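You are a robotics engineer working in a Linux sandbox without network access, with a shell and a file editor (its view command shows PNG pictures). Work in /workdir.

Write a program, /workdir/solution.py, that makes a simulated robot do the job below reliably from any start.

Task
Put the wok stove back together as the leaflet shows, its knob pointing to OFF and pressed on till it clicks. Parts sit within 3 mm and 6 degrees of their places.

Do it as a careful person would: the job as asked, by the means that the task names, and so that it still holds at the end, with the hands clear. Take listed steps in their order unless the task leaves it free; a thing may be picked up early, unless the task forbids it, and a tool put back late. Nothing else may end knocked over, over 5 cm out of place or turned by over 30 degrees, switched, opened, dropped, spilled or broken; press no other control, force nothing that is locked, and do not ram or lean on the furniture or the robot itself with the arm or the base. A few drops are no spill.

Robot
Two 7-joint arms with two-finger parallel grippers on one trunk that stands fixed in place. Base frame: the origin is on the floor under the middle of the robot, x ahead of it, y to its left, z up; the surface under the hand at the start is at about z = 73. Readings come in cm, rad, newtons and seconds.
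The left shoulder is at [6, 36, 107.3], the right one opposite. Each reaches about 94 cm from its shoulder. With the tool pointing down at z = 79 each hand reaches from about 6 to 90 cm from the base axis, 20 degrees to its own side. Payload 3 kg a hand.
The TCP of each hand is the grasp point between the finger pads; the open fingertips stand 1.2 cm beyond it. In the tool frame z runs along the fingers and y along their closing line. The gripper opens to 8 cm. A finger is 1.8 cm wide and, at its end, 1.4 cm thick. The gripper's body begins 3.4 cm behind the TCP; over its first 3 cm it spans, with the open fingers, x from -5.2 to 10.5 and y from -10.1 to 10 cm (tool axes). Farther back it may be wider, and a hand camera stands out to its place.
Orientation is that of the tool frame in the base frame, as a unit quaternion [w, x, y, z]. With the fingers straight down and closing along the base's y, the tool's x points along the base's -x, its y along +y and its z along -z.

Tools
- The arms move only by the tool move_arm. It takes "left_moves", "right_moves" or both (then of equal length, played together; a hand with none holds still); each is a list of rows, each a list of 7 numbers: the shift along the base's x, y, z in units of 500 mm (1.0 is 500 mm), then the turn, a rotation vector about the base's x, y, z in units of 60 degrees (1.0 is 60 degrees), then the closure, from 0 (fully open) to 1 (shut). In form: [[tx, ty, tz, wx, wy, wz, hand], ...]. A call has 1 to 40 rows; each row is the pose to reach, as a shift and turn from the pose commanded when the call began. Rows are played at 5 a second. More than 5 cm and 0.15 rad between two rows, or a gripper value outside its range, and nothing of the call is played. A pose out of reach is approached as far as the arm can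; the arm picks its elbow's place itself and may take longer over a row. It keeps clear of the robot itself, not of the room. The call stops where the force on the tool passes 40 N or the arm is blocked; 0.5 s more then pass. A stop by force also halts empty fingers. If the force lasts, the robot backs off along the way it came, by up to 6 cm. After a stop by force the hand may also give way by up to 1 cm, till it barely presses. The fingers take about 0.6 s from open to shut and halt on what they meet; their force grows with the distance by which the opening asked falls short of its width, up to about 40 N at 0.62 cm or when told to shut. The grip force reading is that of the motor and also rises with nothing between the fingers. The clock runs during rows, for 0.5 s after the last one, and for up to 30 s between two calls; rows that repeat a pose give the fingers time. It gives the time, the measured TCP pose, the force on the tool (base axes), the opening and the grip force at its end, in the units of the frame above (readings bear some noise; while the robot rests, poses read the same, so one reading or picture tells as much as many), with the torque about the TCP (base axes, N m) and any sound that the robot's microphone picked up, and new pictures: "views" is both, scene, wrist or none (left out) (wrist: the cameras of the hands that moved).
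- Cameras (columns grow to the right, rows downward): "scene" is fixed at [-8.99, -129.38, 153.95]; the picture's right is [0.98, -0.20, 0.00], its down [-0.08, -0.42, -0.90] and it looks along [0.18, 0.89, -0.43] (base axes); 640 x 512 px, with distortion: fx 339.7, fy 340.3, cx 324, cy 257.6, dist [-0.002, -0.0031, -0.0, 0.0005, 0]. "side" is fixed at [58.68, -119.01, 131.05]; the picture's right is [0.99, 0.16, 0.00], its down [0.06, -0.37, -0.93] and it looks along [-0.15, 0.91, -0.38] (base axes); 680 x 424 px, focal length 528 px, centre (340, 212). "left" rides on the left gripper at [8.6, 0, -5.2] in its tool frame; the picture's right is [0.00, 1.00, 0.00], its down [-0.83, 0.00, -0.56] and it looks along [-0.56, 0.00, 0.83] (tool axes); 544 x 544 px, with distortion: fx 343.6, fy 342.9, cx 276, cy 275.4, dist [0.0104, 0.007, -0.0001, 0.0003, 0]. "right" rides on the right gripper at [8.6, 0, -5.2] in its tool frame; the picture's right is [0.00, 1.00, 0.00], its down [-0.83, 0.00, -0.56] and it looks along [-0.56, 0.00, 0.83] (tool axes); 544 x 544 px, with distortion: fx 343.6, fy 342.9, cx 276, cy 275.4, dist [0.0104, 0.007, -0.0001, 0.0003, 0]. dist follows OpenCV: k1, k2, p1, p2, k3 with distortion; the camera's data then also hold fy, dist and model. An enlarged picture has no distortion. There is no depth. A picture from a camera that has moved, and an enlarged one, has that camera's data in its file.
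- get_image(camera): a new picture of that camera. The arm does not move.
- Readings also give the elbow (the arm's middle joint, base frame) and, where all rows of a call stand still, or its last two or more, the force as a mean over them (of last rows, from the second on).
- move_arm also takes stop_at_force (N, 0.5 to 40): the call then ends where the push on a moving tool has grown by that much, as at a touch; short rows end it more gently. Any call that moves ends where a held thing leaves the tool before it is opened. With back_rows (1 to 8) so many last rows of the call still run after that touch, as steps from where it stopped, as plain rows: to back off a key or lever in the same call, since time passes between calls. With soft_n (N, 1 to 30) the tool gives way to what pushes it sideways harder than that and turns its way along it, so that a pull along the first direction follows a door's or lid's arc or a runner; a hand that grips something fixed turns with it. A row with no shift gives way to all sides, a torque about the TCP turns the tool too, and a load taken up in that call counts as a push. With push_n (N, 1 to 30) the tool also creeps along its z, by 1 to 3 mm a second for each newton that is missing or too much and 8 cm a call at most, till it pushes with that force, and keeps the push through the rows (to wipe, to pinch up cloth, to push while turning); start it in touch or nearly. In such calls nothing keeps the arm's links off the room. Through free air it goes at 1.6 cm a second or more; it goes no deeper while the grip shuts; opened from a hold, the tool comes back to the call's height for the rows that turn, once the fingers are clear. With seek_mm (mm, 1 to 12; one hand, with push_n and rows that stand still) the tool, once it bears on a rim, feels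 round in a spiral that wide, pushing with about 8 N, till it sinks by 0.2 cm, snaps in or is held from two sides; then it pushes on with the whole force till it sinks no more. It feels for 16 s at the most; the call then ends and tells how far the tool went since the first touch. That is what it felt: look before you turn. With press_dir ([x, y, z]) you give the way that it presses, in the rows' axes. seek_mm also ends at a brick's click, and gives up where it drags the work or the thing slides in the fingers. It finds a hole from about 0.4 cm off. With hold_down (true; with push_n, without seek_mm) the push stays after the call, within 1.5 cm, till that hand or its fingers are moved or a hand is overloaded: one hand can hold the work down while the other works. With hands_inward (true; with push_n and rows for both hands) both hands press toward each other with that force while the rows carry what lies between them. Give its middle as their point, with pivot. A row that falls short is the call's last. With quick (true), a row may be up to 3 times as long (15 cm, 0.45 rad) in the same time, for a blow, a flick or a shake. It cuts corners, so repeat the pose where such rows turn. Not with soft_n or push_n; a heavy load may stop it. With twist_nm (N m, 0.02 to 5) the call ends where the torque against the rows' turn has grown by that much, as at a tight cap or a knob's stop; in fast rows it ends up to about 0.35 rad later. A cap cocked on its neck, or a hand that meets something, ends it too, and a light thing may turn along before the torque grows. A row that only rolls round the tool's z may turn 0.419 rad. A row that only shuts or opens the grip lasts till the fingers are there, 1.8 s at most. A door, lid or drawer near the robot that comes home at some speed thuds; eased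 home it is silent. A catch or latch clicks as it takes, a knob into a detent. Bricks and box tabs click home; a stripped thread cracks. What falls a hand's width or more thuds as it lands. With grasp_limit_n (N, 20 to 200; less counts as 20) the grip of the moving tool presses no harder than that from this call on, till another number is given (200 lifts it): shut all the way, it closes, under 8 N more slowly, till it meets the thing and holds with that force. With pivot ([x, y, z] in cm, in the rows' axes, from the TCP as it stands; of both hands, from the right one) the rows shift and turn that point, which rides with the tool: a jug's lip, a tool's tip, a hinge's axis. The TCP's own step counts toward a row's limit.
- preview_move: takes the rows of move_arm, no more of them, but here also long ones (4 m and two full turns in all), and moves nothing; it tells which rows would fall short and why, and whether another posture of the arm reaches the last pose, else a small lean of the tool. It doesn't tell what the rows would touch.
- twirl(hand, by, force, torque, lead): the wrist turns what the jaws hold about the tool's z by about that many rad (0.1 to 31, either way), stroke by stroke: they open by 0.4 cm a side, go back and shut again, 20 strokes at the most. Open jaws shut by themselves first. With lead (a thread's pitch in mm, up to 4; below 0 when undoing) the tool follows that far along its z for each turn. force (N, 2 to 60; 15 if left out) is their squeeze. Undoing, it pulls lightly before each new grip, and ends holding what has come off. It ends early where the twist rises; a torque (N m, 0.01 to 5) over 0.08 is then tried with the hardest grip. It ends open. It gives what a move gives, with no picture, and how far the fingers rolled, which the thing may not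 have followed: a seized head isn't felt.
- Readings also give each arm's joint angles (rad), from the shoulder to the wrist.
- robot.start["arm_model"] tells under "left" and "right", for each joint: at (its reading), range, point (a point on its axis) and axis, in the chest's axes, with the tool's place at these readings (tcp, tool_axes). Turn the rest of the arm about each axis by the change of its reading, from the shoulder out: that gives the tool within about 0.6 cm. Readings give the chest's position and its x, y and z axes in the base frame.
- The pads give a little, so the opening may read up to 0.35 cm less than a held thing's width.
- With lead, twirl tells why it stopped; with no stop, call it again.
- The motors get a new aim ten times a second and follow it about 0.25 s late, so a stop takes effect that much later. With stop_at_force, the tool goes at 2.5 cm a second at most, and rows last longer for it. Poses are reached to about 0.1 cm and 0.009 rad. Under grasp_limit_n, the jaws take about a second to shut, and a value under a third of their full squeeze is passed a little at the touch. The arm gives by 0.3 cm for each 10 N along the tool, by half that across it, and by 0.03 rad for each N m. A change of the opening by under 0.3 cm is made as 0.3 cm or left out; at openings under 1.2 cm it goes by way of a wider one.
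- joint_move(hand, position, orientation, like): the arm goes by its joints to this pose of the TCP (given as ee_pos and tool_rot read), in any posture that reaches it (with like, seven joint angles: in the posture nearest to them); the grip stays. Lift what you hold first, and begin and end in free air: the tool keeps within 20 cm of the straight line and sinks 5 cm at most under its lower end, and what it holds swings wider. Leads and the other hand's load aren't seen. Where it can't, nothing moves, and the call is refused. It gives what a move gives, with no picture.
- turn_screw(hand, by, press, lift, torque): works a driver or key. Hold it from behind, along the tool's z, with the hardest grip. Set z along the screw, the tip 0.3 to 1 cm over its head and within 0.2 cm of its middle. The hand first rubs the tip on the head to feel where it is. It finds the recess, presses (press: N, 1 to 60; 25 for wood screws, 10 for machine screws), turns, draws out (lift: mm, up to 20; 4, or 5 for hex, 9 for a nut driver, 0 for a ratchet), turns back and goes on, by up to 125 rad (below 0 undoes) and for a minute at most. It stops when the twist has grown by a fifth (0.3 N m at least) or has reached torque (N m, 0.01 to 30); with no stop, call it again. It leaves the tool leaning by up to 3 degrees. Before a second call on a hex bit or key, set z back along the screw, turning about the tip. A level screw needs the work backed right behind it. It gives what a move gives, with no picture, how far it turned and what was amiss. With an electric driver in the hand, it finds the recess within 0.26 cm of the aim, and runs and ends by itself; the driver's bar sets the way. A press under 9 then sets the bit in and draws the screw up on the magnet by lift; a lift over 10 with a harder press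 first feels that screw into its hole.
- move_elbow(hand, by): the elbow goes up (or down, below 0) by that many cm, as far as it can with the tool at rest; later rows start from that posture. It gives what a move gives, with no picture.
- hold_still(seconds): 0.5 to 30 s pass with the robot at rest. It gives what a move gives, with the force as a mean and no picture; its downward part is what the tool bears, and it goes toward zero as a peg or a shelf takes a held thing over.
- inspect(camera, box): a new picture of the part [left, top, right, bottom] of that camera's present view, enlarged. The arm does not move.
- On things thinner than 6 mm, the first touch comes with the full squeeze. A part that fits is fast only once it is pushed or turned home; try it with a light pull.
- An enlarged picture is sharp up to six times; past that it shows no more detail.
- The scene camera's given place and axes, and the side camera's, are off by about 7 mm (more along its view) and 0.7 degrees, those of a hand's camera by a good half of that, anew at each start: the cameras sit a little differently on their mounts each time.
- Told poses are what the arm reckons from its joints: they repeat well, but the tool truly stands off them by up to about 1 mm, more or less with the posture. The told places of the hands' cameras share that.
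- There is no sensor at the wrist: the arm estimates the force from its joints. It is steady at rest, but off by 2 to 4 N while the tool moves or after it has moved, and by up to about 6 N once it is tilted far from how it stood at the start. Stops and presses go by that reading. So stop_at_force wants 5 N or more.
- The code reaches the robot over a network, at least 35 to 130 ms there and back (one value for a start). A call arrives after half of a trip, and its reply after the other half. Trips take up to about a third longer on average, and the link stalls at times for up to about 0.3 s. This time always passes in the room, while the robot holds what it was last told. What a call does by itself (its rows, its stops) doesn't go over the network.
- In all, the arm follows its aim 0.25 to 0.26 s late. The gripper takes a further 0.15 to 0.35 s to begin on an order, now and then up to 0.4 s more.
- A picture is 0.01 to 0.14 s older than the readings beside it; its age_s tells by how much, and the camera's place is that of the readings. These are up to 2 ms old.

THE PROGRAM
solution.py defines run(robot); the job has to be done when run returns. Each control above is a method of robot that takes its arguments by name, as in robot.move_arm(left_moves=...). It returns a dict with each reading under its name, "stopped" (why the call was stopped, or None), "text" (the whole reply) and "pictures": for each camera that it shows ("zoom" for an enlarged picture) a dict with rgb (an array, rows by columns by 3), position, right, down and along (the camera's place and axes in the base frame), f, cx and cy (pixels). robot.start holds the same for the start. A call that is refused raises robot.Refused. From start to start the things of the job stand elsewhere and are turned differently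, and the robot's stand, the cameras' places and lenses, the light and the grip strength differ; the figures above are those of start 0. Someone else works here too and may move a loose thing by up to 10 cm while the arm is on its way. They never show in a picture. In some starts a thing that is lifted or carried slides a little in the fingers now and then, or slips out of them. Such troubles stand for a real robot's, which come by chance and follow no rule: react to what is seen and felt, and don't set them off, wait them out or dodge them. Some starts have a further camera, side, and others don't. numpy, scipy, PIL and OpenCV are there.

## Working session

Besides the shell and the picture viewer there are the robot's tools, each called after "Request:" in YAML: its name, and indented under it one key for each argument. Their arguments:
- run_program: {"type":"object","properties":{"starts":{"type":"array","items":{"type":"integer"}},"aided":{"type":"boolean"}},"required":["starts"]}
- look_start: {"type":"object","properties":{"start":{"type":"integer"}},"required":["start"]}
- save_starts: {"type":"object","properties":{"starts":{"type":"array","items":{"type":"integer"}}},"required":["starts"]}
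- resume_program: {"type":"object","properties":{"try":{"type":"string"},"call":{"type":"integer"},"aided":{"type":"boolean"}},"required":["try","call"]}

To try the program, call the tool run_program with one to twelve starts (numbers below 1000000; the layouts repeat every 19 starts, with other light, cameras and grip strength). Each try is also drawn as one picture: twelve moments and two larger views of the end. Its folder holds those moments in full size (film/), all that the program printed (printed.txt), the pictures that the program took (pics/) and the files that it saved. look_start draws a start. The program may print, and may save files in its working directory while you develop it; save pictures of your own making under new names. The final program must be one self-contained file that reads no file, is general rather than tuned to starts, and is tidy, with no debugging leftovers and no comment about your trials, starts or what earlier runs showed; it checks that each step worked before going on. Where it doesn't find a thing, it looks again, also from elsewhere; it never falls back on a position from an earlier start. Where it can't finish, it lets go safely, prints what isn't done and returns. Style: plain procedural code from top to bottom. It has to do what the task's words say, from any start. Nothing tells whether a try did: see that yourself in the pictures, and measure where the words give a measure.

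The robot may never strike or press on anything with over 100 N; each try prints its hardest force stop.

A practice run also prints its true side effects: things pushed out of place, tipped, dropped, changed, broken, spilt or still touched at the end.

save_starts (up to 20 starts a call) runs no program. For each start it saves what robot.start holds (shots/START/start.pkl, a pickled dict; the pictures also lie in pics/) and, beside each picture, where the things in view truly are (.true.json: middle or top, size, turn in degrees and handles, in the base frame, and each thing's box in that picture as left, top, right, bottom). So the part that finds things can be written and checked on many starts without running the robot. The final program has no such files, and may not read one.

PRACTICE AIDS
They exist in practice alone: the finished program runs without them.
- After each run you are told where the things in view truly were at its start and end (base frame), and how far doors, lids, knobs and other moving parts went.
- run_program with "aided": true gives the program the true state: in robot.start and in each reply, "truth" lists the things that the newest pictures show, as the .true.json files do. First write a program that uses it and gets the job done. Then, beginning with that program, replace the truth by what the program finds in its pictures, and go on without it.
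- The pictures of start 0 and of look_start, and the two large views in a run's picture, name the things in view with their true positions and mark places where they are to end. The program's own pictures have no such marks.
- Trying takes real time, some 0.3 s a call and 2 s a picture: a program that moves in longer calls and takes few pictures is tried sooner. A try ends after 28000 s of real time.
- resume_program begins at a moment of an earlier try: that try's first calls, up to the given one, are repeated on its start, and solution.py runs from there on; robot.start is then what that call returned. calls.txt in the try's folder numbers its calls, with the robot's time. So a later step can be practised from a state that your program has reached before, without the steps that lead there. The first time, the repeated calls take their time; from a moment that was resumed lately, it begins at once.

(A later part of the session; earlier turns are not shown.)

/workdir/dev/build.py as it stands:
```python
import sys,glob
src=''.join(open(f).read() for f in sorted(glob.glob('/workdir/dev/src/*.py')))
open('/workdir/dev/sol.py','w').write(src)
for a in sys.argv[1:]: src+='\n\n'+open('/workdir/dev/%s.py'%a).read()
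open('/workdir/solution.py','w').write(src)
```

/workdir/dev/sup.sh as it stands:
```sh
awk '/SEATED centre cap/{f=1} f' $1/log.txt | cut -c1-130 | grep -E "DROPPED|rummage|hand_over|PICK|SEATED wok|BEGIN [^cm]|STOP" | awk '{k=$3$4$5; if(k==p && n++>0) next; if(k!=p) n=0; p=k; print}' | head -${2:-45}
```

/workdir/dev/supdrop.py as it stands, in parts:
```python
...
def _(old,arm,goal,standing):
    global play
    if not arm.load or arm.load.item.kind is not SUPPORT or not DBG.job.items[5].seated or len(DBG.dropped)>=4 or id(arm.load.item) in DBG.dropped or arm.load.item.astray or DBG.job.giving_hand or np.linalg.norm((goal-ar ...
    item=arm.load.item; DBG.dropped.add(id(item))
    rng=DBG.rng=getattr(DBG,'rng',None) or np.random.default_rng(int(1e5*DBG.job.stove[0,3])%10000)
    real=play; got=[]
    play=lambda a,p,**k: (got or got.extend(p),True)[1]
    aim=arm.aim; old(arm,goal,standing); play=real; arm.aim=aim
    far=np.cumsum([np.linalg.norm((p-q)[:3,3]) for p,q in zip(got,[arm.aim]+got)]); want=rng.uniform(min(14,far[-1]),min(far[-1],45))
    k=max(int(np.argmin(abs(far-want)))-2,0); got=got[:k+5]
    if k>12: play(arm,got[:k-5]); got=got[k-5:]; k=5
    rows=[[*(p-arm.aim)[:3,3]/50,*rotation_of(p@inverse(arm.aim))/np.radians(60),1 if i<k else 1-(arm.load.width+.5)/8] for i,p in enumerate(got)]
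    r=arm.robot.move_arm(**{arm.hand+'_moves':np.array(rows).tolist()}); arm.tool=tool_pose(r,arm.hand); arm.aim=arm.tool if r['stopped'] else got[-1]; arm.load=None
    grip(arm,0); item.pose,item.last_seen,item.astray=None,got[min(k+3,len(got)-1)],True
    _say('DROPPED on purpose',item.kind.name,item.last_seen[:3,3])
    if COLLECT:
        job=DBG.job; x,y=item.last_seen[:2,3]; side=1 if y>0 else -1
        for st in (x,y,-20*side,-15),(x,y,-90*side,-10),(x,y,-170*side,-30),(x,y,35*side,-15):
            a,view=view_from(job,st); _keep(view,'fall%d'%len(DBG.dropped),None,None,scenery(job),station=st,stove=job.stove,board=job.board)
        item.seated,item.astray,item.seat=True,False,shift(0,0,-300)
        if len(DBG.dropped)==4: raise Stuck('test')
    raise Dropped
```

Request:
run_program:
  starts: [115,119,128,120,112,117]

```text
start 115: the program ran to its end; ended at 1193 s after 597 calls; force stops 0; side effects: none; picture: runs/060_start115/film.png
truly, at the start (base frame, cm): drip pan middle [79.8, 38.3, 75.0], turned -118.0 degrees; burner base middle [82.8, -17.5, 76.5], turned -90.0 degrees; flame ring middle [82.8, -30.5, 74.9], turned -90.0 degrees; ring cap middle [68.8, -30.5, 74.9], turned -90.0 degrees; burner crown middle [71.3, -17.5, 75.5], turned -90.0 degrees; centre cap middle [52.3, 2.2, 73.8], turned 167.0 degrees; wok support middle [63.6, 39.0, 78.8], turned 0.0 degrees; wok support middle [63.6, 33.5, 78.8], turned 0.0 degrees; wok support middle [63.6, 28.0, 78.8], turned 0.0 degrees; wok support middle [63.6, 22.5, 78.8], turned 0.0 degrees; gas knob middle [59.2, -33.0, 75.4], turned 15.0 degrees; wok stove middle [72.9, 3.0, 78.6], turned -90.0 degrees; blue draining board middle [72.3, 3.0, 74.5], turned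 -90.0 degrees
truly, at the end (base frame, cm): drip pan middle [74.1, 3.1, 82.0], turned -124.0 degrees; burner base middle [74.1, 3.0, 83.6], turned -90.0 degrees; flame ring middle [74.0, 3.0, 84.3], turned -90.0 degrees; ring cap middle [74.0, 3.0, 85.0], turned -90.0 degrees; burner crown middle [74.0, 3.0, 85.5], turned -90.0 degrees; centre cap middle [74.1, 3.0, 86.9], turned 167.0 degrees; wok support middle [67.7, 9.4, 85.8], turned 135.0 degrees; wok support middle [80.4, 9.3, 85.8], turned 45.0 degrees; wok support middle [67.8, -3.3, 85.8], turned -135.0 degrees; wok support middle [80.5, -3.3, 85.8], turned -45.0 degrees; gas knob middle [61.1, 3.0, 82.5], turned -90.0 degrees

start 119: the program ran to its end; ended at 1301 s after 653 calls; force stops 0; side effects: none; picture: runs/060_start119/film.png
truly, at the start (base frame, cm): drip pan middle [82.8, 34.3, 75.0], turned -15.0 degrees; burner base middle [87.8, -17.5, 76.5], turned -90.0 degrees; flame ring middle [87.8, -30.5, 74.9], turned -90.0 degrees; ring cap middle [71.7, -38.0, 74.6], turned -89.0 degrees; burner crown middle [78.4, -14.8, 75.5], turned 88.0 degrees; centre cap middle [58.9, 5.4, 74.0], turned -60.0 degrees; wok support middle [68.6, 39.0, 78.8], turned 0.0 degrees; wok support middle [68.6, 33.5, 78.8], turned 0.0 degrees; wok support middle [68.6, 28.0, 78.8], turned 0.0 degrees; wok support middle [68.6, 22.5, 78.8], turned 0.0 degrees; gas knob middle [62.4, -25.2, 75.4], turned 91.0 degrees; wok stove middle [77.9, 3.0, 78.6], turned -90.0 degrees; blue draining board middle [77.3, 3.0, 74.5], turned -90.0 degrees
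truly, at the end (base frame, cm): drip pan middle [79.2, 2.9, 82.0], turned -41.0 degrees; burner base middle [79.1, 3.0, 83.6], turned -90.0 degrees; flame ring middle [79.1, 3.0, 84.3], turned -60.0 degrees; ring cap middle [79.2, 2.9, 85.0], turned -74.0 degrees; burner crown middle [79.1, 3.0, 85.5], turned 29.0 degrees; centre cap middle [79.1, 3.0, 86.9], turned -59.0 degrees; wok support middle [72.8, -3.4, 85.8], turned -135.0 degrees; wok support middle [72.7, 9.4, 85.8], turned 135.0 degrees; wok support middle [85.5, 9.3, 85.8], turned 45.0 degrees; wok support middle [85.5, -3.4, 85.8], turned -45.0 degrees; gas knob middle [66.1, 3.0, 82.5], turned -90.0 degrees

start 128: the program ran to its end; ended at 1213 s after 600 calls; force stops 0; side effects: none; picture: runs/060_start128/film.png
truly, at the start (base frame, cm): drip pan middle [76.8, 33.9, 75.0], turned -122.0 degrees; burner base middle [77.8, -22.5, 76.5], turned -90.0 degrees; flame ring middle [77.8, -35.5, 74.9], turned -90.0 degrees; ring cap middle [63.8, -35.5, 74.9], turned -90.0 degrees; burner crown middle [66.3, -22.5, 75.5], turned -90.0 degrees; centre cap middle [49.0, -6.6, 74.0], turned -88.0 degrees; wok support middle [58.6, 34.0, 78.8], turned 0.0 degrees; wok support middle [58.6, 28.5, 78.8], turned 0.0 degrees; wok support middle [58.6, 23.0, 78.8], turned 0.0 degrees; wok support middle [58.6, 17.5, 78.8], turned 0.0 degrees; gas knob middle [46.6, -28.6, 74.2], turned 144.0 degrees; wok stove middle [67.9, -2.0, 78.6], turned -90.0 degrees; stove leaflet middle [94.3, -32.0, 86.3], turned -90.0 degrees; blue draining board middle [67.3, -2.0, 74.5], turned -90.0 degrees
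truly, at the end (base frame, cm): drip pan middle [69.1, -2.0, 82.0], turned -123.0 degrees; burner base middle [69.1, -1.9, 83.6], turned -90.0 degrees; flame ring middle [69.1, -2.0, 84.3], turned -90.0 degrees; ring cap middle [69.2, -1.9, 85.0], turned -92.0 degrees; burner crown middle [69.1, -1.9, 85.5], turned -89.0 degrees; centre cap middle [69.1, -1.9, 86.9], turned -63.0 degrees; wok support middle [62.8, 4.4, 85.8], turned 135.0 degrees; wok support middle [75.5, -8.4, 85.8], turned -45.0 degrees; wok support middle [75.5, 4.4, 85.8], turned 45.0 degrees; wok support middle [62.8, -8.3, 85.8], turned -135.0 degrees; gas knob middle [56.1, -2.0, 82.5], turned -89.0 degrees
truly, parts that move: third window handle turns from 0 (shut) to 90 (open) degrees: 0 at the start, 0 to 0 on the way, 0 at the end

start 120: the program ran to its end; ended at 1366 s after 661 calls; force stops 0; side effects: none; picture: runs/060_start120/film.png
truly, at the start (base frame, cm): drip pan middle [86.8, 32.9, 75.0], turned 107.0 degrees; burner base middle [82.8, -17.5, 76.5], turned -90.0 degrees; flame ring middle [82.8, -30.5, 74.9], turned -90.0 degrees; ring cap middle [68.8, -30.5, 74.9], turned -90.0 degrees; burner crown middle [73.4, -15.3, 75.5], turned 25.0 degrees; centre cap middle [51.5, -17.3, 73.8], turned -69.0 degrees; wok support middle [63.6, 39.0, 78.8], turned 0.0 degrees; wok support middle [63.6, 33.5, 78.8], turned 0.0 degrees; wok support middle [63.6, 28.0, 78.8], turned 0.0 degrees; wok support middle [63.6, 22.5, 78.8], turned 0.0 degrees; gas knob middle [53.3, -26.4, 74.8], turned 58.0 degrees; wok stove middle [72.9, 3.0, 78.6], turned -90.0 degrees; blue draining board middle [72.3, 3.0, 74.5], turned -90.0 degrees
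truly, at the end (base frame, cm): drip pan middle [74.0, 2.9, 82.0], turned 90.0 degrees; burner base middle [74.1, 3.0, 83.6], turned -90.0 degrees; flame ring middle [74.0, 3.0, 84.3], turned -90.0 degrees; ring cap middle [74.1, 3.0, 85.0], turned -90.0 degrees; burner crown middle [74.1, 2.9, 85.5], turned 10.0 degrees; centre cap middle [74.1, 3.0, 86.9], turned -70.0 degrees; wok support middle [67.7, -3.4, 85.8], turned -131.0 degrees; wok support middle [67.7, 9.4, 85.8], turned 135.0 degrees; wok support middle [80.4, 9.3, 85.8], turned 45.0 degrees; wok support middle [80.5, -3.4, 85.8], turned -45.0 degrees; gas knob middle [61.1, 3.0, 82.5], turned -89.0 degrees

start 112: the program ran to its end; ended at 864 s after 490 calls; force stops 0; side effects: none; picture: runs/060_start112/film.png
truly, at the start (base frame, cm): drip pan middle [78.0, 34.6, 75.0], turned -22.0 degrees; burner base middle [77.8, -17.5, 76.5], turned -90.0 degrees; flame ring middle [77.8, -30.5, 74.9], turned -90.0 degrees; ring cap middle [63.8, -30.5, 74.9], turned -90.0 degrees; burner crown middle [67.8, -14.9, 75.5], turned 151.0 degrees; centre cap middle [53.8, -18.7, 75.0], turned -47.0 degrees; wok support middle [58.6, 39.0, 78.8], turned 0.0 degrees; wok support middle [58.6, 33.5, 78.8], turned 0.0 degrees; wok support middle [58.6, 28.0, 78.8], turned 0.0 degrees; wok support middle [58.6, 22.5, 78.8], turned 0.0 degrees; gas knob middle [54.0, -33.6, 75.4], turned 27.0 degrees; wok stove middle [67.9, 3.0, 78.6], turned -90.0 degrees; blue draining board middle [67.3, 3.0, 74.5], turned -90.0 degrees
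truly, at the end (base frame, cm): drip pan middle [69.1, 3.1, 82.0], turned -23.0 degrees; burner base middle [69.1, 3.1, 83.6], turned -90.0 degrees; flame ring middle [69.1, 3.0, 84.3], turned -90.0 degrees; ring cap middle [69.1, 3.0, 85.0], turned -90.0 degrees; burner crown middle [69.1, 3.0, 85.5], turned 151.0 degrees; centre cap middle [69.1, 3.0, 86.9], turned -47.0 degrees; wok support middle [62.7, -3.4, 85.8], turned -135.0 degrees; wok support middle [75.5, 9.4, 85.8], turned 45.0 degrees; wok support middle [62.7, 9.5, 85.8], turned 135.0 degrees; wok support middle [75.5, -3.3, 85.8], turned -45.0 degrees; gas knob middle [56.1, 3.0, 82.5], turned -91.0 degrees

start 117: the program ran to its end; ended at 1375 s after 558 calls; force stops 0; side effects: none; picture: runs/060_start117/film.png
truly, at the start (base frame, cm): drip pan middle [82.8, 24.6, 75.0], turned -32.0 degrees; burner base middle [77.8, -22.5, 76.5], turned -90.0 degrees; flame ring middle [75.2, -37.0, 74.9], turned -27.0 degrees; ring cap middle [59.8, -43.5, 74.5], turned -19.0 degrees; burner crown middle [67.5, -21.7, 75.5], turned 74.0 degrees; centre cap middle [48.9, -8.8, 74.0], turned 120.0 degrees; wok support middle [58.6, 34.0, 78.8], turned 0.0 degrees; wok support middle [58.6, 28.5, 78.8], turned 0.0 degrees; wok support middle [58.6, 23.0, 78.8], turned 0.0 degrees; wok support middle [58.6, 17.5, 78.8], turned 0.0 degrees; gas knob middle [53.3, -29.0, 75.4], turned 5.0 degrees; wok stove middle [67.9, -2.0, 78.6], turned -90.0 degrees; blue draining board middle [67.3, -2.0, 74.5], turned -90.0 degrees; stove leaflet middle [94.3, -32.0, 86.3], turned -90.0 degrees
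truly, at the end (base frame, cm): drip pan middle [69.1, -2.0, 82.0], turned -30.0 degrees; burner base middle [69.1, -2.0, 83.6], turned -90.0 degrees; flame ring middle [69.1, -1.9, 84.3], turned -26.0 degrees; ring cap middle [69.1, -2.0, 85.0], turned -20.0 degrees; burner crown middle [69.1, -2.0, 85.5], turned 75.0 degrees; centre cap middle [69.2, -2.0, 86.9], turned 121.0 degrees; wok support middle [75.5, 4.4, 85.8], turned 45.0 degrees; wok support middle [62.8, -8.3, 85.8], turned -135.0 degrees; wok support middle [75.5, -8.4, 85.8], turned -45.0 degrees; wok support middle [74.2, 1.9, 83.4], turned 70.0 degrees; gas knob middle [53.3, -29.0, 75.4], turned 5.0 degrees
Not done: the wok support could not be brought into its seat. Still to go on: wok support, gas knob.
```

```bash
cd /workdir/runs; for s in 115 119 120 117; do echo == $s; sh ../dev/sup.sh 060_start$s 40 | grep -v "PICKED wok support 1.0" | cut -c1-105; done; grep -c "DROPPED on" 060_start*/log.txt
```

```text
== 115
[280 460s] DROPPED on purpose wok support [70.29 18.18 97.94]
[289 478s] END rummage wok support [70.29 18.18] [73.86 25.53 74.78] t90.6 h-10.6 25s
[320 556s] SEATED wok support [-0.04  0.05 -0.  ] t0.0 h-0.3
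[330 579s] PICKED wok support 2.46
[330 579s] BEGIN hand_over left
[345 612s] END hand_over right
[345 612s] BEGIN set_aside
[345 612s] BEGIN stand_on_board
[349 629s] STOP stopped in row 20 (right hand): the force on the tool changed by as much as was asked; th
[366 661s] PICKED wok support 0.98
[386 689s] SEATED wok support [-0.08  0.   -0.  ] t0.0 h-0.0
[400 720s] DROPPED on purpose wok support [64.76 18.33 91.94]
[409 738s] END rummage wok support [64.76 18.33] [64.72 23.06 76.12] t50.2 h18.9 26s
[413 776s] PICK FAILED wok support None
[422 796s] END rummage wok support [64.72 23.06] [64.73 23.06 76.13] t50.4 h18.4 26s
[434 856s] PICKED wok support 2.46
[434 856s] BEGIN hand_over left
[443 883s] END hand_over left
[443 883s] BEGIN set_aside
[443 883s] BEGIN stand_on_board
[443 883s] BEGIN hand_over left
[459 921s] END hand_over right
[459 921s] BEGIN stand_on_board
[463 937s] STOP stopped in row 20 (right hand): the force on the tool changed by as much as was asked; th
[499 997s] SEATED wok support [-0.05 -0.    0.  ] t0.0 h0.2
[515 1034s] DROPPED on purpose wok support [64.81  8.28 92.46]
[524 1053s] END rummage wok support [64.81  8.28] [65.01  9.78 81.2 ] t0.5 h128.8 24s
[554 1121s] SEATED wok support [0.02 0.02 0.  ] t0.0 h-0.2
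[566 1148s] PICKED gas knob 3.8
== 119
[284 479s] PICKED wok support 0.96
[286 484s] DROPPED on purpose wok support [77.89  4.21 98.82]
[296 502s] END rummage wok support [77.89  4.21] [74.15 12.9  83.64] t91.0 h-17.0 24s
[307 554s] PICK FAILED wok support None
[311 568s] PICK FAILED wok support None
[319 583s] END rummage wok support [74.14 12.86] [69.7  11.38 83.64] t102.4 h-19.8 25s
[332 641s] PICKED wok support 2.45
[332 641s] BEGIN hand_over right
[348 680s] END hand_over left
[348 680s] BEGIN set_aside
[386 765s] PICKED wok support 0.96
[406 792s] SEATED wok support [-0.06 -0.03 -0.  ] t0.0 h0.1
[419 821s] DROPPED on purpose wok support [84.36 11.99 92.98]
[429 841s] END rummage wok support [84.36 11.99] [82.79 13.53 81.31] t0.1 h39.2 24s
[458 905s] SEATED wok support [ 0.06 -0.01 -0.  ] t0.0 h-0.1
[471 930s] DROPPED on purpose wok support [69.75 25.79 93.83]
[480 948s] END rummage wok support [69.75 25.79] [63.62 25.15 74.91] t78.2 h-46.0 26s
[490 996s] PICKED wok support 2.45
[490 996s] BEGIN hand_over left
[507 1032s] END hand_over right
[535 1074s] BEGIN unwind
[546 1098s] END rummage wok support [71.95 -4.17] [71.9  -4.04 81.17] t2.1 h-135.8 25s
[576 1165s] SEATED wok support [ 0.04  0.04 -0.  ] t0.0 h0.2
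[608 1222s] SEATED wok support [ 0.1   0.01 -0.  ] t0.0 h0.1
[620 1249s] PICKED gas knob 3.79
[635 1271s] STOP stopped in row 9 (right hand): the force on the tool changed by as much as was asked; th
[636 1274s] STOP stopped in row 5 (right hand): it sank and bears again, or is held from two sides; the c
== 120
[282 454s] PICKED wok support 0.99
[284 459s] DROPPED on purpose wok support [71.38 15.24 97.97]
[293 477s] END rummage wok support [71.38 15.24] [69.79 24.33 75.03] t69.0 h47.4 23s
[304 525s] PICKED wok support 0.99
[324 553s] SEATED wok support [ 0.02 -0.03  0.  ] t0.0 h-0.1
[334 574s] PICKED wok support 0.99
[353 599s] SEATED wok support [-0.06  0.02 -0.  ] t0.0 h0.0
[363 619s] PICKED wok support 0.99
[365 624s] DROPPED on purpose wok support [64.72 19.54 92.11]
[375 644s] END rummage wok support [64.72 19.54] [63.98 15.83 74.82] t73.7 h-7.4 26s
[386 694s] PICKED wok support 5.66
[401 720s] STOP stopped in row 8 (left hand): the force on the tool changed by as much as was asked; the 
[418 757s] STOP stopped in row 8 (left hand): the force on the tool changed by as much as was asked; the 
[450 807s] SEATED wok support [ 0.03  0.01 -0.  ] t0.0 h2.4
[450 807s] BEGIN dislodge
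[450 807s] BEGIN push_along
[455 822s] STOP stopped in row 5 (left hand): the force on the tool changed by as much as was asked; the 
[467 846s] END rummage wok support [70.01 23.2 ] [70.02 22.43 74.91] t79.5 h55.3 23s
[467 846s] BEGIN dislodge
[467 846s] BEGIN push_along
[471 882s] STOP stopped in row 5 (left hand): the force on the tool changed by as much as was asked; the 
[483 906s] END rummage wok support [70.02 22.43] [70.04 22.02 74.91] t79.2 h50.1 26s
[483 906s] BEGIN dislodge
[483 906s] BEGIN push_along
[487 944s] STOP stopped in row 6 (left hand): the force on the tool changed by as much as was asked; the 
[499 968s] END rummage wok support [70.04 22.02] [70.03 21.4  74.98] t78.8 h42.9 24s
[499 968s] BEGIN dislodge
[499 968s] BEGIN push_along
[516 1032s] END rummage wok support [70.03 21.4 ] [69.15 18.66 74.65] t89.7 h18.4 23s
[516 1032s] BEGIN dislodge
[516 1032s] BEGIN push_along
[521 1073s] STOP stopped in row 17 (left hand): the force on the tool changed by as much as was asked; th
[533 1096s] END rummage wok support [69.15 18.66] [74.35 21.36 74.82] t90.7 h42.2 22s
[544 1144s] PICKED wok support 2.46
[544 1144s] BEGIN hand_over left
[559 1174s] END hand_over right
[580 1206s] SEATED wok support [0.12 0.05 0.  ] t0.0 h0.9
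[590 1228s] PICKED gas knob 3.73
[591 1231s] STOP stopped in row 8 (right hand): the held thing left the tool; the commanded pose is now t
[591 1231s] DROPPED at [ 53.63 -24.03  91.8 ] t168.8 h165.3 picked at [ 52.93 -26.42  75.25]
== 117
[285 458s] DROPPED on purpose wok support [65.1  10.58 97.99]
[294 476s] END rummage wok support [65.1  10.58] [75.69 17.75 74.3 ] t86.6 h150.0 23s
[304 520s] PICKED wok support 2.43
[304 520s] BEGIN hand_over left
[321 556s] END hand_over right
[338 587s] SEATED wok support [ 0.01 -0.07  0.  ] t0.0 h0.8
[352 616s] DROPPED on purpose wok support [74.4   7.22 92.53]
[361 633s] END rummage wok support [74.4   7.22] [70.57  5.63 83.49] t90.2 h70.3 26s
[391 706s] SEATED wok support [0.02 0.02 0.  ] t0.0 h0.1
[402 728s] PICKED wok support 0.95
[404 733s] DROPPED on purpose wok support [59.92 15.39 92.05]
[414 751s] END rummage wok support [59.92 15.39] [70.5   4.73 83.3 ] t89.4 h69.5 26s
[414 751s] BEGIN dislodge
[423 800s] END rummage wok support [70.5   4.73] [59.84 19.83 74.25] t1.3 h-34.9 27s
[454 874s] SEATED wok support [-0.03 -0.01 -0.  ] t0.0 h-0.2
[454 874s] BEGIN dislodge
[463 894s] END rummage wok support [70.57  5.63] [70.45  4.8  83.46] t90.3 h68.5 24s
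[463 894s] BEGIN dislodge
[472 939s] END rummage wok support [70.45  4.8 ] [70.42  4.85 83.35] t89.0 h68.4 24s
[472 939s] BEGIN dislodge
[481 984s] END rummage wok support [70.42  4.85] [70.41  4.84 83.4 ] t89.5 h68.6 26s
[481 984s] BEGIN dislodge
[491 1032s] END rummage wok support [70.41  4.84] [70.38  4.82 83.37] t89.2 h68.6 25s
[491 1032s] BEGIN dislodge
[500 1077s] END rummage wok support [70.38  4.82] [70.42  4.84 83.33] t88.9 h68.4 23s
[500 1077s] BEGIN dislodge
[509 1121s] END rummage wok support [70.42  4.84] [70.42  4.82 83.39] t89.8 h68.5 24s
[509 1121s] BEGIN dislodge
[518 1167s] END rummage wok support [70.42  4.82] [70.42  4.81 83.36] t89.4 h68.5 22s
[518 1167s] BEGIN dislodge
[527 1210s] END rummage wok support [70.42  4.81] [70.41  4.84 83.45] t90.0 h68.4 22s
[527 1210s] BEGIN dislodge
[536 1253s] END rummage wok support [70.41  4.84] [70.4   4.82 83.39] t89.0 h68.7 23s
[536 1253s] BEGIN dislodge
[545 1297s] END rummage wok support [70.4   4.82] [70.44  4.85 83.39] t89.3 h68.4 23s
[545 1297s] BEGIN dislodge
060_start112/log.txt:3
060_start115/log.txt:3
060_start117/log.txt:3
060_start119/log.txt:3
060_start120/log.txt:2
060_start128/log.txt:2
```

```bash
cd /workdir/dev; cp -r src src_v11; cat droptest.py; python3 build.py debug droptest
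```

```text
DBG.dropped=set()
def _truth(r,name):
    for t in (r.get('truth') or []):
        if t.get('name')==name: return t['centre'],t.get('tilt')
@_wrap('travel')
def _(old,arm,goal,standing):
    global play
    if not arm.load or arm.load.item.kind is SUPPORT or arm.load.item.kind.name in DBG.dropped or any(not i.seated for i in DBG.job.items[:DBG.job.items.index(arm.load.item)]): return old(arm,goal,standing)
    item=arm.load.item; DBG.dropped.add(item.kind.name)
    rng=DBG.rng=getattr(DBG,'rng',None) or np.random.default_rng(int(1e5*DBG.job.stove[0,3])%10000)
    real=play; got=[]
    play=lambda a,p,**k: (got.extend(p),True)[1]
    old(arm,goal,standing); play=real
    far=[np.linalg.norm((p-goal)[:2,3]) for p in got]; want=rng.uniform(0,min(far[0],26))
    k=max(int(np.argmin(abs(np.array(far)-want)))-2,0); got=got[:k+5]
    if k>12: play(arm,got[:k-5]); got=got[k-5:]; k=5
    rows=[[*(p-arm.aim)[:3,3]/50,*rotation_of(p@inverse(arm.aim))/np.radians(60),1 if i<k else 1-(arm.load.width+.5)/8] for i,p in enumerate(got)]
    r=arm.robot.move_arm(**{arm.hand+'_moves':np.array(rows).tolist()}); arm.tool=tool_pose(r,arm.hand); arm.aim=arm.tool if r['stopped'] else got[-1]; arm.load=None
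    grip(arm,0); item.pose,item.last_seen,item.astray=None,got[min(k+2,len(got)-1)],True
    _say('DROPPED on purpose',item.kind.name,item.last_seen[:3,3])
    raise Dropped
@_wrap('assemble')
def _(old,job):
    if SKIP: job.spare=[i for i in job.items if i.kind is SUPPORT]; [setattr(i,'seated',True) or setattr(i,'seat',inverse(job.stove)@(i.pose if i.pose is not None else shift(0,0,0))) for i in job.spare]
    old(job)
SKIP=True
```

Request:
run_program:
  starts: [21]

```text
start 21: the program ran to its end; ended at 391 s after 203 calls; force stops 0; side effects: none; picture: runs/061_start21/film.png
truly, at the start (base frame, cm): drip pan middle [72.4, 22.4, 75.0], turned 85.0 degrees; burner base middle [77.8, -22.5, 76.5], turned -90.0 degrees; flame ring middle [77.8, -35.5, 74.9], turned -90.0 degrees; ring cap middle [62.6, -39.6, 74.9], turned -85.0 degrees; burner crown middle [66.3, -22.5, 75.5], turned -90.0 degrees; centre cap middle [48.9, -21.0, 74.0], turned -147.0 degrees; wok support middle [58.6, 34.0, 78.8], turned 0.0 degrees; wok support middle [58.6, 28.5, 78.8], turned 0.0 degrees; wok support middle [58.6, 23.0, 78.8], turned 0.0 degrees; wok support middle [58.6, 17.5, 78.8], turned 0.0 degrees; gas knob middle [48.2, -31.4, 74.2], turned 57.0 degrees; wok stove middle [67.9, -2.0, 78.6], turned -90.0 degrees; blue draining board middle [67.3, -2.0, 74.5], turned -90.0 degrees
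truly, at the end (base frame, cm): drip pan middle [69.0, -1.9, 82.0], turned 24.0 degrees; burner base middle [69.1, -2.0, 83.6], turned -67.0 degrees; flame ring middle [69.2, -2.0, 84.3], turned -90.0 degrees; ring cap middle [62.6, -39.6, 74.9], turned -85.0 degrees; burner crown middle [66.3, -22.5, 75.5], turned -90.0 degrees; centre cap middle [48.9, -21.0, 74.0], turned -147.0 degrees; wok support middle [58.6, 34.0, 78.8], turned 0.0 degrees; wok support middle [58.6, 28.5, 78.8], turned 0.0 degrees; wok support middle [58.6, 23.0, 78.8], turned 0.0 degrees; wok support middle [58.6, 17.5, 78.8], turned 0.0 degrees; gas knob middle [48.2, -31.4, 74.2], turned 57.0 degrees
Not done: row 2 steps farther than a row can; nothing moved. Still to go on: flame ring, ring cap, burner crown, centre cap, gas knob.
```

```bash
cd /workdir/runs; tail -22 061_start21/log.txt | cut -c1-220; tail -8 061_start21/calls.txt; cat 061_start21/printed.txt | tail
```

```text
[152 305s] END rummage burner base [70.62 -7.78] [ 72.78 -16.18  76.99] t50.6 h-74.8 15s
[152 305s] plan burner base right w2.2 cost 0.4 yaw 130 lean 0 [-0.   0.   4.3] reach 12.3 (0.0s)
[152 305s] plan burner base right w2.2 cost 0.4 yaw 130 lean 0 [-0.   0.   4.3] reach 12.3 (0.0s)
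[156 312s]   measure burner base [0.83, 0.39] OK [ 72.84 -16.29  77.08] t50.6 h-73.3 moved [ 0.06 -0.11  0.09] 0.1deg
[156 312s] plan burner base right w2.2 cost 0.2 yaw 131 lean 0 [0.  0.  4.3] reach 12.3 (0.1s)
[159 318s]   measure burner base [0.76, 0.29] OK [ 72.77 -16.27  77.09] t50.6 h-73.3 moved [-0.06  0.02  0.  ] 0.0deg
[163 325s] PICKED burner base 2.16
[166 330s]   measure burner base [0.8] OK [68.84 -1.86 84.79] t0.4 h-73.5 moved [-0.03  0.1  -0.05] 0.6deg
[167 330s]   stove 0.81 [69.16 -1.96 81.18] t0.0 h0.1 moved [ 0.03 -0.02 -0.  ]
[170 333s]   measure burner base [0.79] OK [69.16 -2.01 83.78] t0.2 h-73.5 moved [-0.   -0.02 -0.  ] 0.1deg
[171 333s]   stove 0.76 [69.17 -1.98 81.18] t0.0 h0.1 moved [ 0.04 -0.03 -0.  ]
[177 342s] lower short -0.03 off [ 0.03 -0.   -0.03] yaw 137 reach 8.8
[182 348s]   measure burner base [0.79] OK [69.22 -2.01 81.22] t0.2 h-73.6 moved [0.05 0.01 0.09] 0.3deg
[182 348s] SEATED burner base [ 0.05 -0.03 -0.06] t0.2 h-73.7
[182 348s] plan flame ring right w1.7 cost 0.0 yaw 135 lean 0 [-3.07 -3.07  1.92] reach 10.9 (0.2s)
[182 348s] plan flame ring right w1.7 cost 0.8 yaw 135 lean 0 [-3.07 -3.07  1.92] reach 10.9 (0.5s)
[185 355s]   measure flame ring [0.76] OK [ 77.85 -35.46  74.15] t0.3 h0.5 moved [-0.08 -0.09  0.05] 0.5deg
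[185 355s] plan flame ring right w1.7 cost 0.8 yaw 136 lean 0 [-3.07 -3.07  1.92] reach 11.0 (0.5s)
[188 361s]   measure flame ring [0.75] OK [ 77.83 -35.46  74.15] t0.1 h1.0 moved [-0.02  0.    0.  ] 0.2deg
[192 368s] PICKED flame ring 1.68
[195 377s] STOP stopped in row 13 (right hand): the force on the tool changed by as much as was asked; the commanded pose now lies on the row's line, as far along as the tool got {'right': [-1.0, -1.1, 1.3]}
[202 391s] cpu 75
195 376.7 s move_arm
196 378.2 s move_arm
197 380.2 s move_arm
198 381.9 s move_arm
199 382.9 s move_arm
200 387.5 s move_arm
201 389.3 s move_arm
202 390.6 s move_arm
Not done: row 2 steps farther than a row can; nothing moved. Still to go on: flame ring, ring cap, burner crown, centre cap, gas knob.
```

```bash
cd /workdir/dev; python3 - <<'E'
s=open('droptest.py').read()
s=s.replace("(got.extend(p),True)[1]","(got or got.extend(p),True)[1]").replace("    old(arm,goal,standing); play=real\n","    aim=arm.aim; old(arm,goal,standing); play=real; arm.aim=aim\n")
open('droptest.py','w').write(s)
E
python3 build.py debug droptest
```

```text
(no output)
```

Request:
run_program:
  starts: [21,25,28,33]

```text
start 21: the program ran to its end; ended at 1664 s after 816 calls; force stops 0; side effects: none; picture: runs/062_start21/film.png
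truly, at the start (base frame, cm): drip pan middle [72.4, 22.4, 75.0], turned 85.0 degrees; burner base middle [77.8, -22.5, 76.5], turned -90.0 degrees; flame ring middle [77.8, -35.5, 74.9], turned -90.0 degrees; ring cap middle [62.6, -39.6, 74.9], turned -85.0 degrees; burner crown middle [66.3, -22.5, 75.5], turned -90.0 degrees; centre cap middle [48.9, -21.0, 74.0], turned -147.0 degrees; wok support middle [58.6, 34.0, 78.8], turned 0.0 degrees; wok support middle [58.6, 28.5, 78.8], turned 0.0 degrees; wok support middle [58.6, 23.0, 78.8], turned 0.0 degrees; wok support middle [58.6, 17.5, 78.8], turned 0.0 degrees; gas knob middle [48.2, -31.4, 74.2], turned 57.0 degrees; wok stove middle [67.9, -2.0, 78.6], turned -90.0 degrees; blue draining board middle [67.3, -2.0, 74.5], turned -90.0 degrees
truly, at the end (base frame, cm): drip pan middle [69.2, -2.0, 82.0], turned 82.0 degrees; burner base middle [69.1, -2.0, 83.6], turned -90.0 degrees; flame ring middle [69.1, -2.0, 84.3], turned -83.0 degrees; ring cap middle [69.0, -2.0, 85.0], turned -87.0 degrees; burner crown middle [69.1, -2.0, 85.5], turned -87.0 degrees; centre cap middle [69.1, -2.0, 86.9], turned -176.0 degrees; wok support middle [58.6, 34.0, 78.8], turned 0.0 degrees; wok support middle [58.6, 28.5, 78.8], turned 0.0 degrees; wok support middle [58.6, 23.0, 78.8], turned 0.0 degrees; wok support middle [58.6, 17.5, 78.8], turned 0.0 degrees; gas knob middle [48.8, -27.7, 74.9], turned 104.0 degrees
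Not done: the gas knob was not found. Still to go on: gas knob.

start 25: the program ran to its end; ended at 1069 s after 569 calls; force stops 0; side effects: none; picture: runs/062_start25/film.png
truly, at the start (base frame, cm): drip pan middle [86.8, 32.9, 75.0], turned 107.0 degrees; burner base middle [82.8, -17.5, 76.5], turned -90.0 degrees; flame ring middle [82.8, -30.5, 74.9], turned -90.0 degrees; ring cap middle [68.8, -30.5, 74.9], turned -90.0 degrees; burner crown middle [73.4, -15.3, 75.5], turned 25.0 degrees; centre cap middle [51.5, -17.3, 73.8], turned -69.0 degrees; wok support middle [63.6, 39.0, 78.8], turned 0.0 degrees; wok support middle [63.6, 33.5, 78.8], turned 0.0 degrees; wok support middle [63.6, 28.0, 78.8], turned 0.0 degrees; wok support middle [63.6, 22.5, 78.8], turned 0.0 degrees; gas knob middle [53.4, -26.4, 74.8], turned 58.0 degrees; wok stove middle [72.9, 3.0, 78.6], turned -90.0 degrees; blue draining board middle [72.3, 3.0, 74.5], turned -90.0 degrees
truly, at the end (base frame, cm): drip pan middle [74.1, 3.1, 82.0], turned 93.0 degrees; burner base middle [74.1, 3.1, 83.6], turned -75.0 degrees; flame ring middle [74.1, 3.0, 84.3], turned -139.0 degrees; ring cap middle [74.1, 3.0, 85.0], turned -90.0 degrees; burner crown middle [74.1, 3.1, 85.5], turned 23.0 degrees; centre cap middle [74.1, 3.0, 86.9], turned -70.0 degrees; wok support middle [63.6, 39.0, 78.8], turned 0.0 degrees; wok support middle [63.6, 33.5, 78.8], turned 0.0 degrees; wok support middle [63.6, 28.0, 78.8], turned 0.0 degrees; wok support middle [63.6, 22.5, 78.8], turned 0.0 degrees; gas knob middle [61.1, 3.0, 82.5], turned -88.0 degrees

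start 28: the program ran to its end; ended at 2980 s after 1575 calls; force stops 0; side effects: none; picture: runs/062_start28/film.png
truly, at the start (base frame, cm): drip pan middle [73.2, 37.6, 75.0], turned 14.0 degrees; burner base middle [77.8, -12.5, 76.5], turned -90.0 degrees; flame ring middle [76.0, -27.4, 74.9], turned -4.0 degrees; ring cap middle [63.8, -25.5, 74.9], turned -90.0 degrees; burner crown middle [66.3, -12.5, 75.5], turned -90.0 degrees; centre cap middle [52.5, -10.4, 75.0], turned -32.0 degrees; wok support middle [58.6, 44.0, 78.8], turned 0.0 degrees; wok support middle [58.6, 38.5, 78.8], turned 0.0 degrees; wok support middle [58.6, 33.0, 78.8], turned 0.0 degrees; wok support middle [58.6, 27.5, 78.8], turned 0.0 degrees; gas knob middle [45.3, -18.6, 74.2], turned -124.0 degrees; wok stove middle [67.9, 8.0, 78.6], turned -90.0 degrees; blue draining board middle [67.3, 8.0, 74.5], turned -90.0 degrees; stove leaflet middle [94.3, -22.0, 86.3], turned -90.0 degrees
truly, at the end (base frame, cm): drip pan middle [69.1, 8.1, 82.0], turned 1.0 degrees; burner base middle [69.1, 8.0, 83.6], turned -79.0 degrees; flame ring middle [69.1, 8.0, 84.3], turned -23.0 degrees; ring cap middle [69.1, 8.0, 85.0], turned -90.0 degrees; burner crown middle [67.7, -6.7, 76.3], turned 177.0 degrees; centre cap middle [52.5, -10.4, 75.0], turned -32.0 degrees; wok support middle [58.6, 44.0, 78.8], turned 0.0 degrees; wok support middle [58.6, 38.5, 78.8], turned 0.0 degrees; wok support middle [58.6, 33.0, 78.8], turned 0.0 degrees; wok support middle [58.6, 27.5, 78.8], turned 0.0 degrees; gas knob middle [45.3, -18.6, 74.2], turned -124.0 degrees; green tray middle [42.3, -68.5, 74.5], turned -90.0 degrees
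Not done: the burner crown could not be brought into its seat. Still to go on: burner crown, centre cap, gas knob.

start 33: the program ran to its end; ended at 930 s after 481 calls; force stops 0; side effects: none; picture: runs/062_start33/film.png
truly, at the start (base frame, cm): drip pan middle [76.8, 33.9, 75.0], turned -122.0 degrees; burner base middle [77.8, -22.5, 76.5], turned -90.0 degrees; flame ring middle [77.8, -35.5, 74.9], turned -90.0 degrees; ring cap middle [63.8, -35.5, 74.9], turned -90.0 degrees; burner crown middle [66.3, -22.5, 75.5], turned -90.0 degrees; centre cap middle [49.0, -6.6, 74.0], turned -88.0 degrees; wok support middle [58.6, 34.0, 78.8], turned 0.0 degrees; wok support middle [58.6, 28.5, 78.8], turned 0.0 degrees; wok support middle [58.6, 23.0, 78.8], turned 0.0 degrees; wok support middle [58.6, 17.5, 78.8], turned 0.0 degrees; gas knob middle [46.6, -28.6, 74.2], turned 144.0 degrees; wok stove middle [67.9, -2.0, 78.6], turned -90.0 degrees; blue draining board middle [67.3, -2.0, 74.5], turned -90.0 degrees; stove leaflet middle [94.3, -32.0, 86.3], turned -90.0 degrees
truly, at the end (base frame, cm): drip pan middle [69.2, -2.0, 82.0], turned -127.0 degrees; burner base middle [69.1, -2.0, 83.6], turned -50.0 degrees; flame ring middle [69.1, -2.0, 84.3], turned -108.0 degrees; ring cap middle [69.1, -1.9, 85.0], turned -65.0 degrees; burner crown middle [69.2, -2.0, 85.5], turned -91.0 degrees; centre cap middle [69.2, -2.0, 86.9], turned 57.0 degrees; wok support middle [58.6, 34.0, 78.8], turned 0.0 degrees; wok support middle [58.6, 28.5, 78.8], turned 0.0 degrees; wok support middle [58.6, 23.0, 78.8], turned 0.0 degrees; wok support middle [58.6, 17.5, 78.8], turned 0.0 degrees; gas knob middle [56.1, -2.0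, 82.5], turned -89.0 degrees
```

```bash
cd /workdir/runs; echo == 21; awk '/DROPPED on purpose gas/{f=1} f' 062_start21/log.txt | cut -c1-150 | grep -v "survey\|missing" | head -24; echo == 28; awk '/DROPPED on purpose burner crown/{f=1} f' 062_start28/log.txt | cut -c1-150 | grep -v "survey\|missing\|NO \[" | head -60
```

```text
== 21
[564 1241s] DROPPED on purpose gas knob [ 50.41 -23.31  85.47]
[569 1248s]   measure gas knob [0.29, 0.32, 0.23] NO [ 44.96 -22.85  75.59] t83.9 h-51.6 moved [-1.81  0.02  0.42] 42.8deg
[570 1248s]   measure gas knob [0.28, 0.65, 0.79] OK [ 49.23 -23.    74.9 ] t89.6 h-98.8 moved [ 2.56 -1.22  0.53] 133.8deg
[572 1253s]   measure gas knob [0.9, 0.61] OK [ 49.18 -23.04  74.67] t88.9 h-101.3 moved [-0.04 -0.04 -0.22] 0.7deg
[572 1253s] END rummage gas knob [ 50.41 -23.31] [ 49.18 -23.04  74.67] t88.9 h-101.3 4s
[572 1253s] plan gas knob None
[572 1253s] BEGIN make_room
[572 1253s] BEGIN dislodge
[572 1253s] BEGIN push_along
[579 1276s] END push_along None
[579 1276s] END dislodge None
[579 1276s] END make_room None
[582 1280s]   measure gas knob [0.28, 0.3, 0.3] NO [ 47.7  -27.48  73.66] t36.0 h18.1 moved [ 0.54  0.24 -0.85] 11.2deg
[583 1280s]   measure gas knob [0.37, 0.34, 0.3] NO [ 48.12 -26.53  76.48] t133.1 h92.1 moved [ 0.12  0.02 -0.17] 6.1deg
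[584 1280s]   measure gas knob [0.26, 0.5, 0.58] OK [ 48.05 -27.25  76.63] t91.2 h93.9 moved [-0.48  0.27  1.22] 132.6deg
[586 1286s]   measure gas knob [0.49, 0.64, 0.6] OK [ 47.61 -27.05  77.38] t96.1 h116.4 moved [-0.43  0.2   0.75] 12.6deg
[587 1286s]   measure gas knob [0.33, 0.42, 0.45] NO [ 48.81 -26.45  76.22] t77.2 h-46.8 moved [-0.24  2.07  1.53] 161.2deg
[591 1293s]   measure gas knob [0.79, 0.51] OK [ 50.18 -27.27  74.25] t83.9 h-175.5 moved [-0.27  0.02  0.78] 2.3deg
[592 1293s]   measure gas knob [0.47, 0.51, 0.79] OK [ 50.18 -27.27  74.25] t83.9 h169.4 moved [1.98 0.39 0.36] 176.7deg
[593 1293s]   measure gas knob [0.3, 0.31, 0.34] NO [ 48.65 -27.53  76.04] t162.6 h109.0 moved [-0.55  0.28  1.8 ] 172.0deg
[594 1293s]   measure gas knob [0.36, 0.47, 0.49] NO [ 50.28 -27.6   73.02] t110.9 h1.3 moved [ 3.98  0.37 -0.21] 160.9deg
[594 1293s] END rummage gas knob [ 49.18 -23.04] None 9s
[597 1300s]   measure gas knob [0.29, 0.28, 0.31] NO [ 48.77 -27.81  76.05] t164.4 h-1.8 moved [-0.16  0.09  1.81] 164.4deg
[598 1300s]   measure gas knob [0.33, 0.33, 0.37] NO [ 86.69 -30.37  76.84] t163.5 h-0.4 moved [-0.5  -0.19  2.61] 163.5deg
== 28
[283 548s] DROPPED on purpose burner crown [68.16  1.2  89.72]
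[296 576s]   measure burner crown [0.6, 0.41] OK [70.   10.08 82.62] t68.6 h-129.4 moved [ 0.08  0.12 -0.28] 3.9deg
[298 576s]   measure burner crown [0.31, 0.8] OK [67.68 -5.36 76.51] t91.8 h135.1 moved [ 0.51  1.19 -1.28] 29.9deg
[299 576s] END rummage burner crown [68.16  1.2 ] None 13s
[305 594s]   measure burner crown [0.45, 0.59] OK [ 90.69 -21.74  72.55] t14.8 h1.3 moved [ 0.51 -1.84 -0.45] 14.8deg
[307 594s]   measure burner crown [0.31, 0.73] OK [ 97.11 -11.52  71.64] t41.0 h2.8 moved [ 2.24  0.58 -1.36] 41.0deg
[313 610s]   measure burner crown [0.3, 0.55] OK [ 92.75 -12.43  74.83] t49.5 h-12.4 moved [-1.71 -0.53  1.83] 49.5deg
[315 613s]   measure burner crown [0.4, 0.53] OK [91.65 -9.96 75.23] t79.1 h-43.7 moved [-1.1   2.47  0.41] 37.8deg
[321 630s]   measure burner crown [0.31, 0.5] OK [92.03 -5.77 76.59] t42.9 h0.7 moved [-2.36 -0.16  3.59] 42.9deg
[332 653s]   measure burner crown [0.49, 0.48] OK [ 89.35 -19.43  73.55] t9.2 h0.0 moved [-1.01 -0.15  0.55] 9.2deg
[334 656s]   measure burner crown [0.39, 0.51] OK [ 89.33 -19.98  73.52] t9.9 h0.2 moved [-0.02 -0.56 -0.03] 1.5deg
[335 656s]   measure burner crown [0.29, 0.78] OK [97.16 -8.95 71.82] t40.3 h2.2 moved [ 2.7  -0.13 -1.18] 40.3deg
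[351 689s]   measure burner crown [0.39, 0.51] OK [ 88.18 -30.96  71.72] t38.9 h7.7 moved [-0.13  2.27 -1.28] 38.9deg
[359 703s]   measure burner crown [0.46, 0.53] OK [70.8  10.03 83.31] t97.6 h-36.7 moved [ 1.16  0.13 -1.14] 19.3deg
[363 715s]   measure burner crown [0.47, 0.53] OK [69.16  6.72 81.82] t40.0 h93.6 moved [-0.54  0.63 -0.64] 9.0deg
[364 715s]   measure burner crown [0.39, 0.67, 0.66] OK [82.   -4.01 80.37] t50.5 h52.4 moved [ 0.64  1.96 -4.26] 145.4deg
[366 721s]   measure burner crown [0.71, 0.74] OK [82.11 -5.12 79.75] t50.5 h54.4 moved [ 0.11 -1.11 -0.62] 0.2deg
[368 721s]   measure burner crown [0.36, 0.52] OK [69.21 10.15 82.8 ] t67.5 h-129.2 moved [-1.08  0.36 -0.42] 29.7deg
[368 721s] END rummage burner crown [68.16  1.2 ] None 12s
[384 749s] END rummage burner crown [64 -1] None 13s
[391 768s]   measure burner crown [0.29, 0.56] OK [81.67 -2.2  80.76] t89.3 h77.9 moved [-1.31  0.01  2.52] 23.4deg
[393 775s]   measure burner crown [0.72] OK [81.29 -1.83 82.26] t89.1 h80.4 moved [-0.38  0.38  1.5 ] 0.3deg
[401 783s]   measure burner crown [0.26, 0.5] OK [84.01 -1.92 84.85] t102.3 h-117.9 moved [ 0.67 -0.4   0.8 ] 25.4deg
[402 783s]   measure burner crown [0.35, 0.7] OK [80.63 -2.   83.05] t64.2 h15.7 moved [-1.47  1.32 -0.61] 23.3deg
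[404 792s]   measure burner crown [0.3, 0.66] OK [79.43 -2.76 84.15] t61.4 h16.8 moved [-1.2  -0.75  1.1 ] 2.8deg
[404 792s] END rummage burner crown [80 12] None 14s
[410 806s]   measure burner crown [0.37, 0.56] OK [94.25 -5.12 74.89] t88.7 h-99.6 moved [-1.44  0.43 -1.61] 13.7deg
[412 811s]   measure burner crown [0.41, 0.8] OK [92.85 -6.61 77.31] t101.7 h-33.2 moved [-1.4  -1.49  2.42] 12.9deg
[413 811s]   measure burner crown [0.37, 0.8] OK [92.99 -6.64 76.86] t102.8 h-58.9 moved [-0.59 -2.    1.32] 26.9deg
[419 820s]   measure burner crown [0.45, 0.55, 0.55] OK [96.07 -1.77 74.88] t62.2 h13.1 moved [-1.    2.53 -1.44] 140.8deg
[421 825s]   measure burner crown [0.31, 0.66] OK [94.84 -3.4  74.78] t53.2 h13.6 moved [-1.24 -1.63 -0.1 ] 27.6deg
[422 825s]   measure burner crown [0.4, 0.54, 0.56] OK [94.6  -5.5  76.77] t47.7 h-43.2 moved [-1.45 -0.89 -0.42] 139.1deg
[423 825s]   measure burner crown [0.45, 0.65, 0.63] OK [ 86.09 -18.57  74.19] t58.3 h33.5 moved [-4.    1.63 -0.86] 138.5deg
[424 825s] END rummage burner crown [ 80 -12] None 13s
[433 841s]   measure burner crown [0.19, 0.57] OK [66.78  7.21 82.82] t75.5 h-71.8 moved [-0.87 -0.14  0.65] 54.5deg
[440 854s] END rummage burner crown [66 22] None 13s
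[445 872s]   measure burner crown [0.89] OK [67.65 -5.31 76.11] t90.0 h179.0 moved [ 0.1  -0.24  0.67] 1.2deg
[447 876s]   measure burner crown [0.85] OK [67.68 -5.32 76.18] t89.9 h-179.5 moved [ 0.02 -0.02  0.07] 0.0deg
[447 876s] END rummage burner crown [ 66 -22] [67.68 -5.32 76.18] t89.9 h-179.5 3s
[447 876s] plan burner crown None
[447 876s] BEGIN make_room
[447 876s] BEGIN dislodge
[447 876s] END dislodge None
[447 876s] END make_room None
[454 899s] SHORT right row 15 (row 15: joint 1 at its end (1 is at the shoulder); short by 0.4 cm and 0.105 rad)
[454 899s] BEGIN unwind
[456 906s] END unwind None
[462 910s] END rummage burner crown [67.68 -5.32] None 12s
[465 919s]   measure burner crown [0.4, 0.58] OK [ 90.63 -21.73  72.61] t15.1 h1.1 moved [ 0.45 -1.83 -0.39] 15.1deg
[470 928s]   measure burner crown [0.31, 0.5] OK [92.09 -5.76 76.54] t43.0 h0.7 moved [-2.3  -0.16  3.54] 43.0deg
[477 937s]   measure burner crown [0.49, 0.48] OK [ 89.35 -19.43  73.52] t9.0 h0.0 moved [-1.01 -0.15  0.52] 9.0deg
[480 941s]   measure burner crown [0.27, 0.72] OK [97.05 -8.78 71.84] t40.5 h2.4 moved [ 2.59  0.04 -1.16] 40.5deg
[485 954s]   measure burner crown [0.3, 0.55] OK [ 92.75 -12.36  74.88] t49.5 h-12.5 moved [-1.71 -0.46  1.88] 49.5deg
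[487 956s]   measure burner crown [0.39, 0.51] OK [91.67 -9.91 75.36] t79.2 h-44.7 moved [-1.07  2.45  0.48] 37.8deg
[498 980s]   measure burner crown [0.48, 0.49] OK [67.67 -8.39 74.69] t9.4 h-0.1 moved [0.12 0.07 0.48] 9.4deg
[523 1022s] END rummage burner crown [67.68 -5.32] None 13s
[537 1049s] END rummage burner crown [64 -1] None 14s
[541 1062s]   measure burner crown [0.51, 0.56] OK [90.49 -5.12 75.28] t76.0 h-35.2 moved [-1.32 -0.01  0.37] 37.1deg
[543 1068s]   measure burner crown [0.67, 0.81] OK [90.34 -6.49 76.61] t77.1 h-45.1 moved [-0.15 -1.37  1.33] 8.7deg
[544 1068s]   measure burner crown [0.26, 0.53, 0.52] OK [92.01 -5.27 76.17] t72.2 h-17.0 moved [-3.76  0.22  0.03] 144.8deg
```

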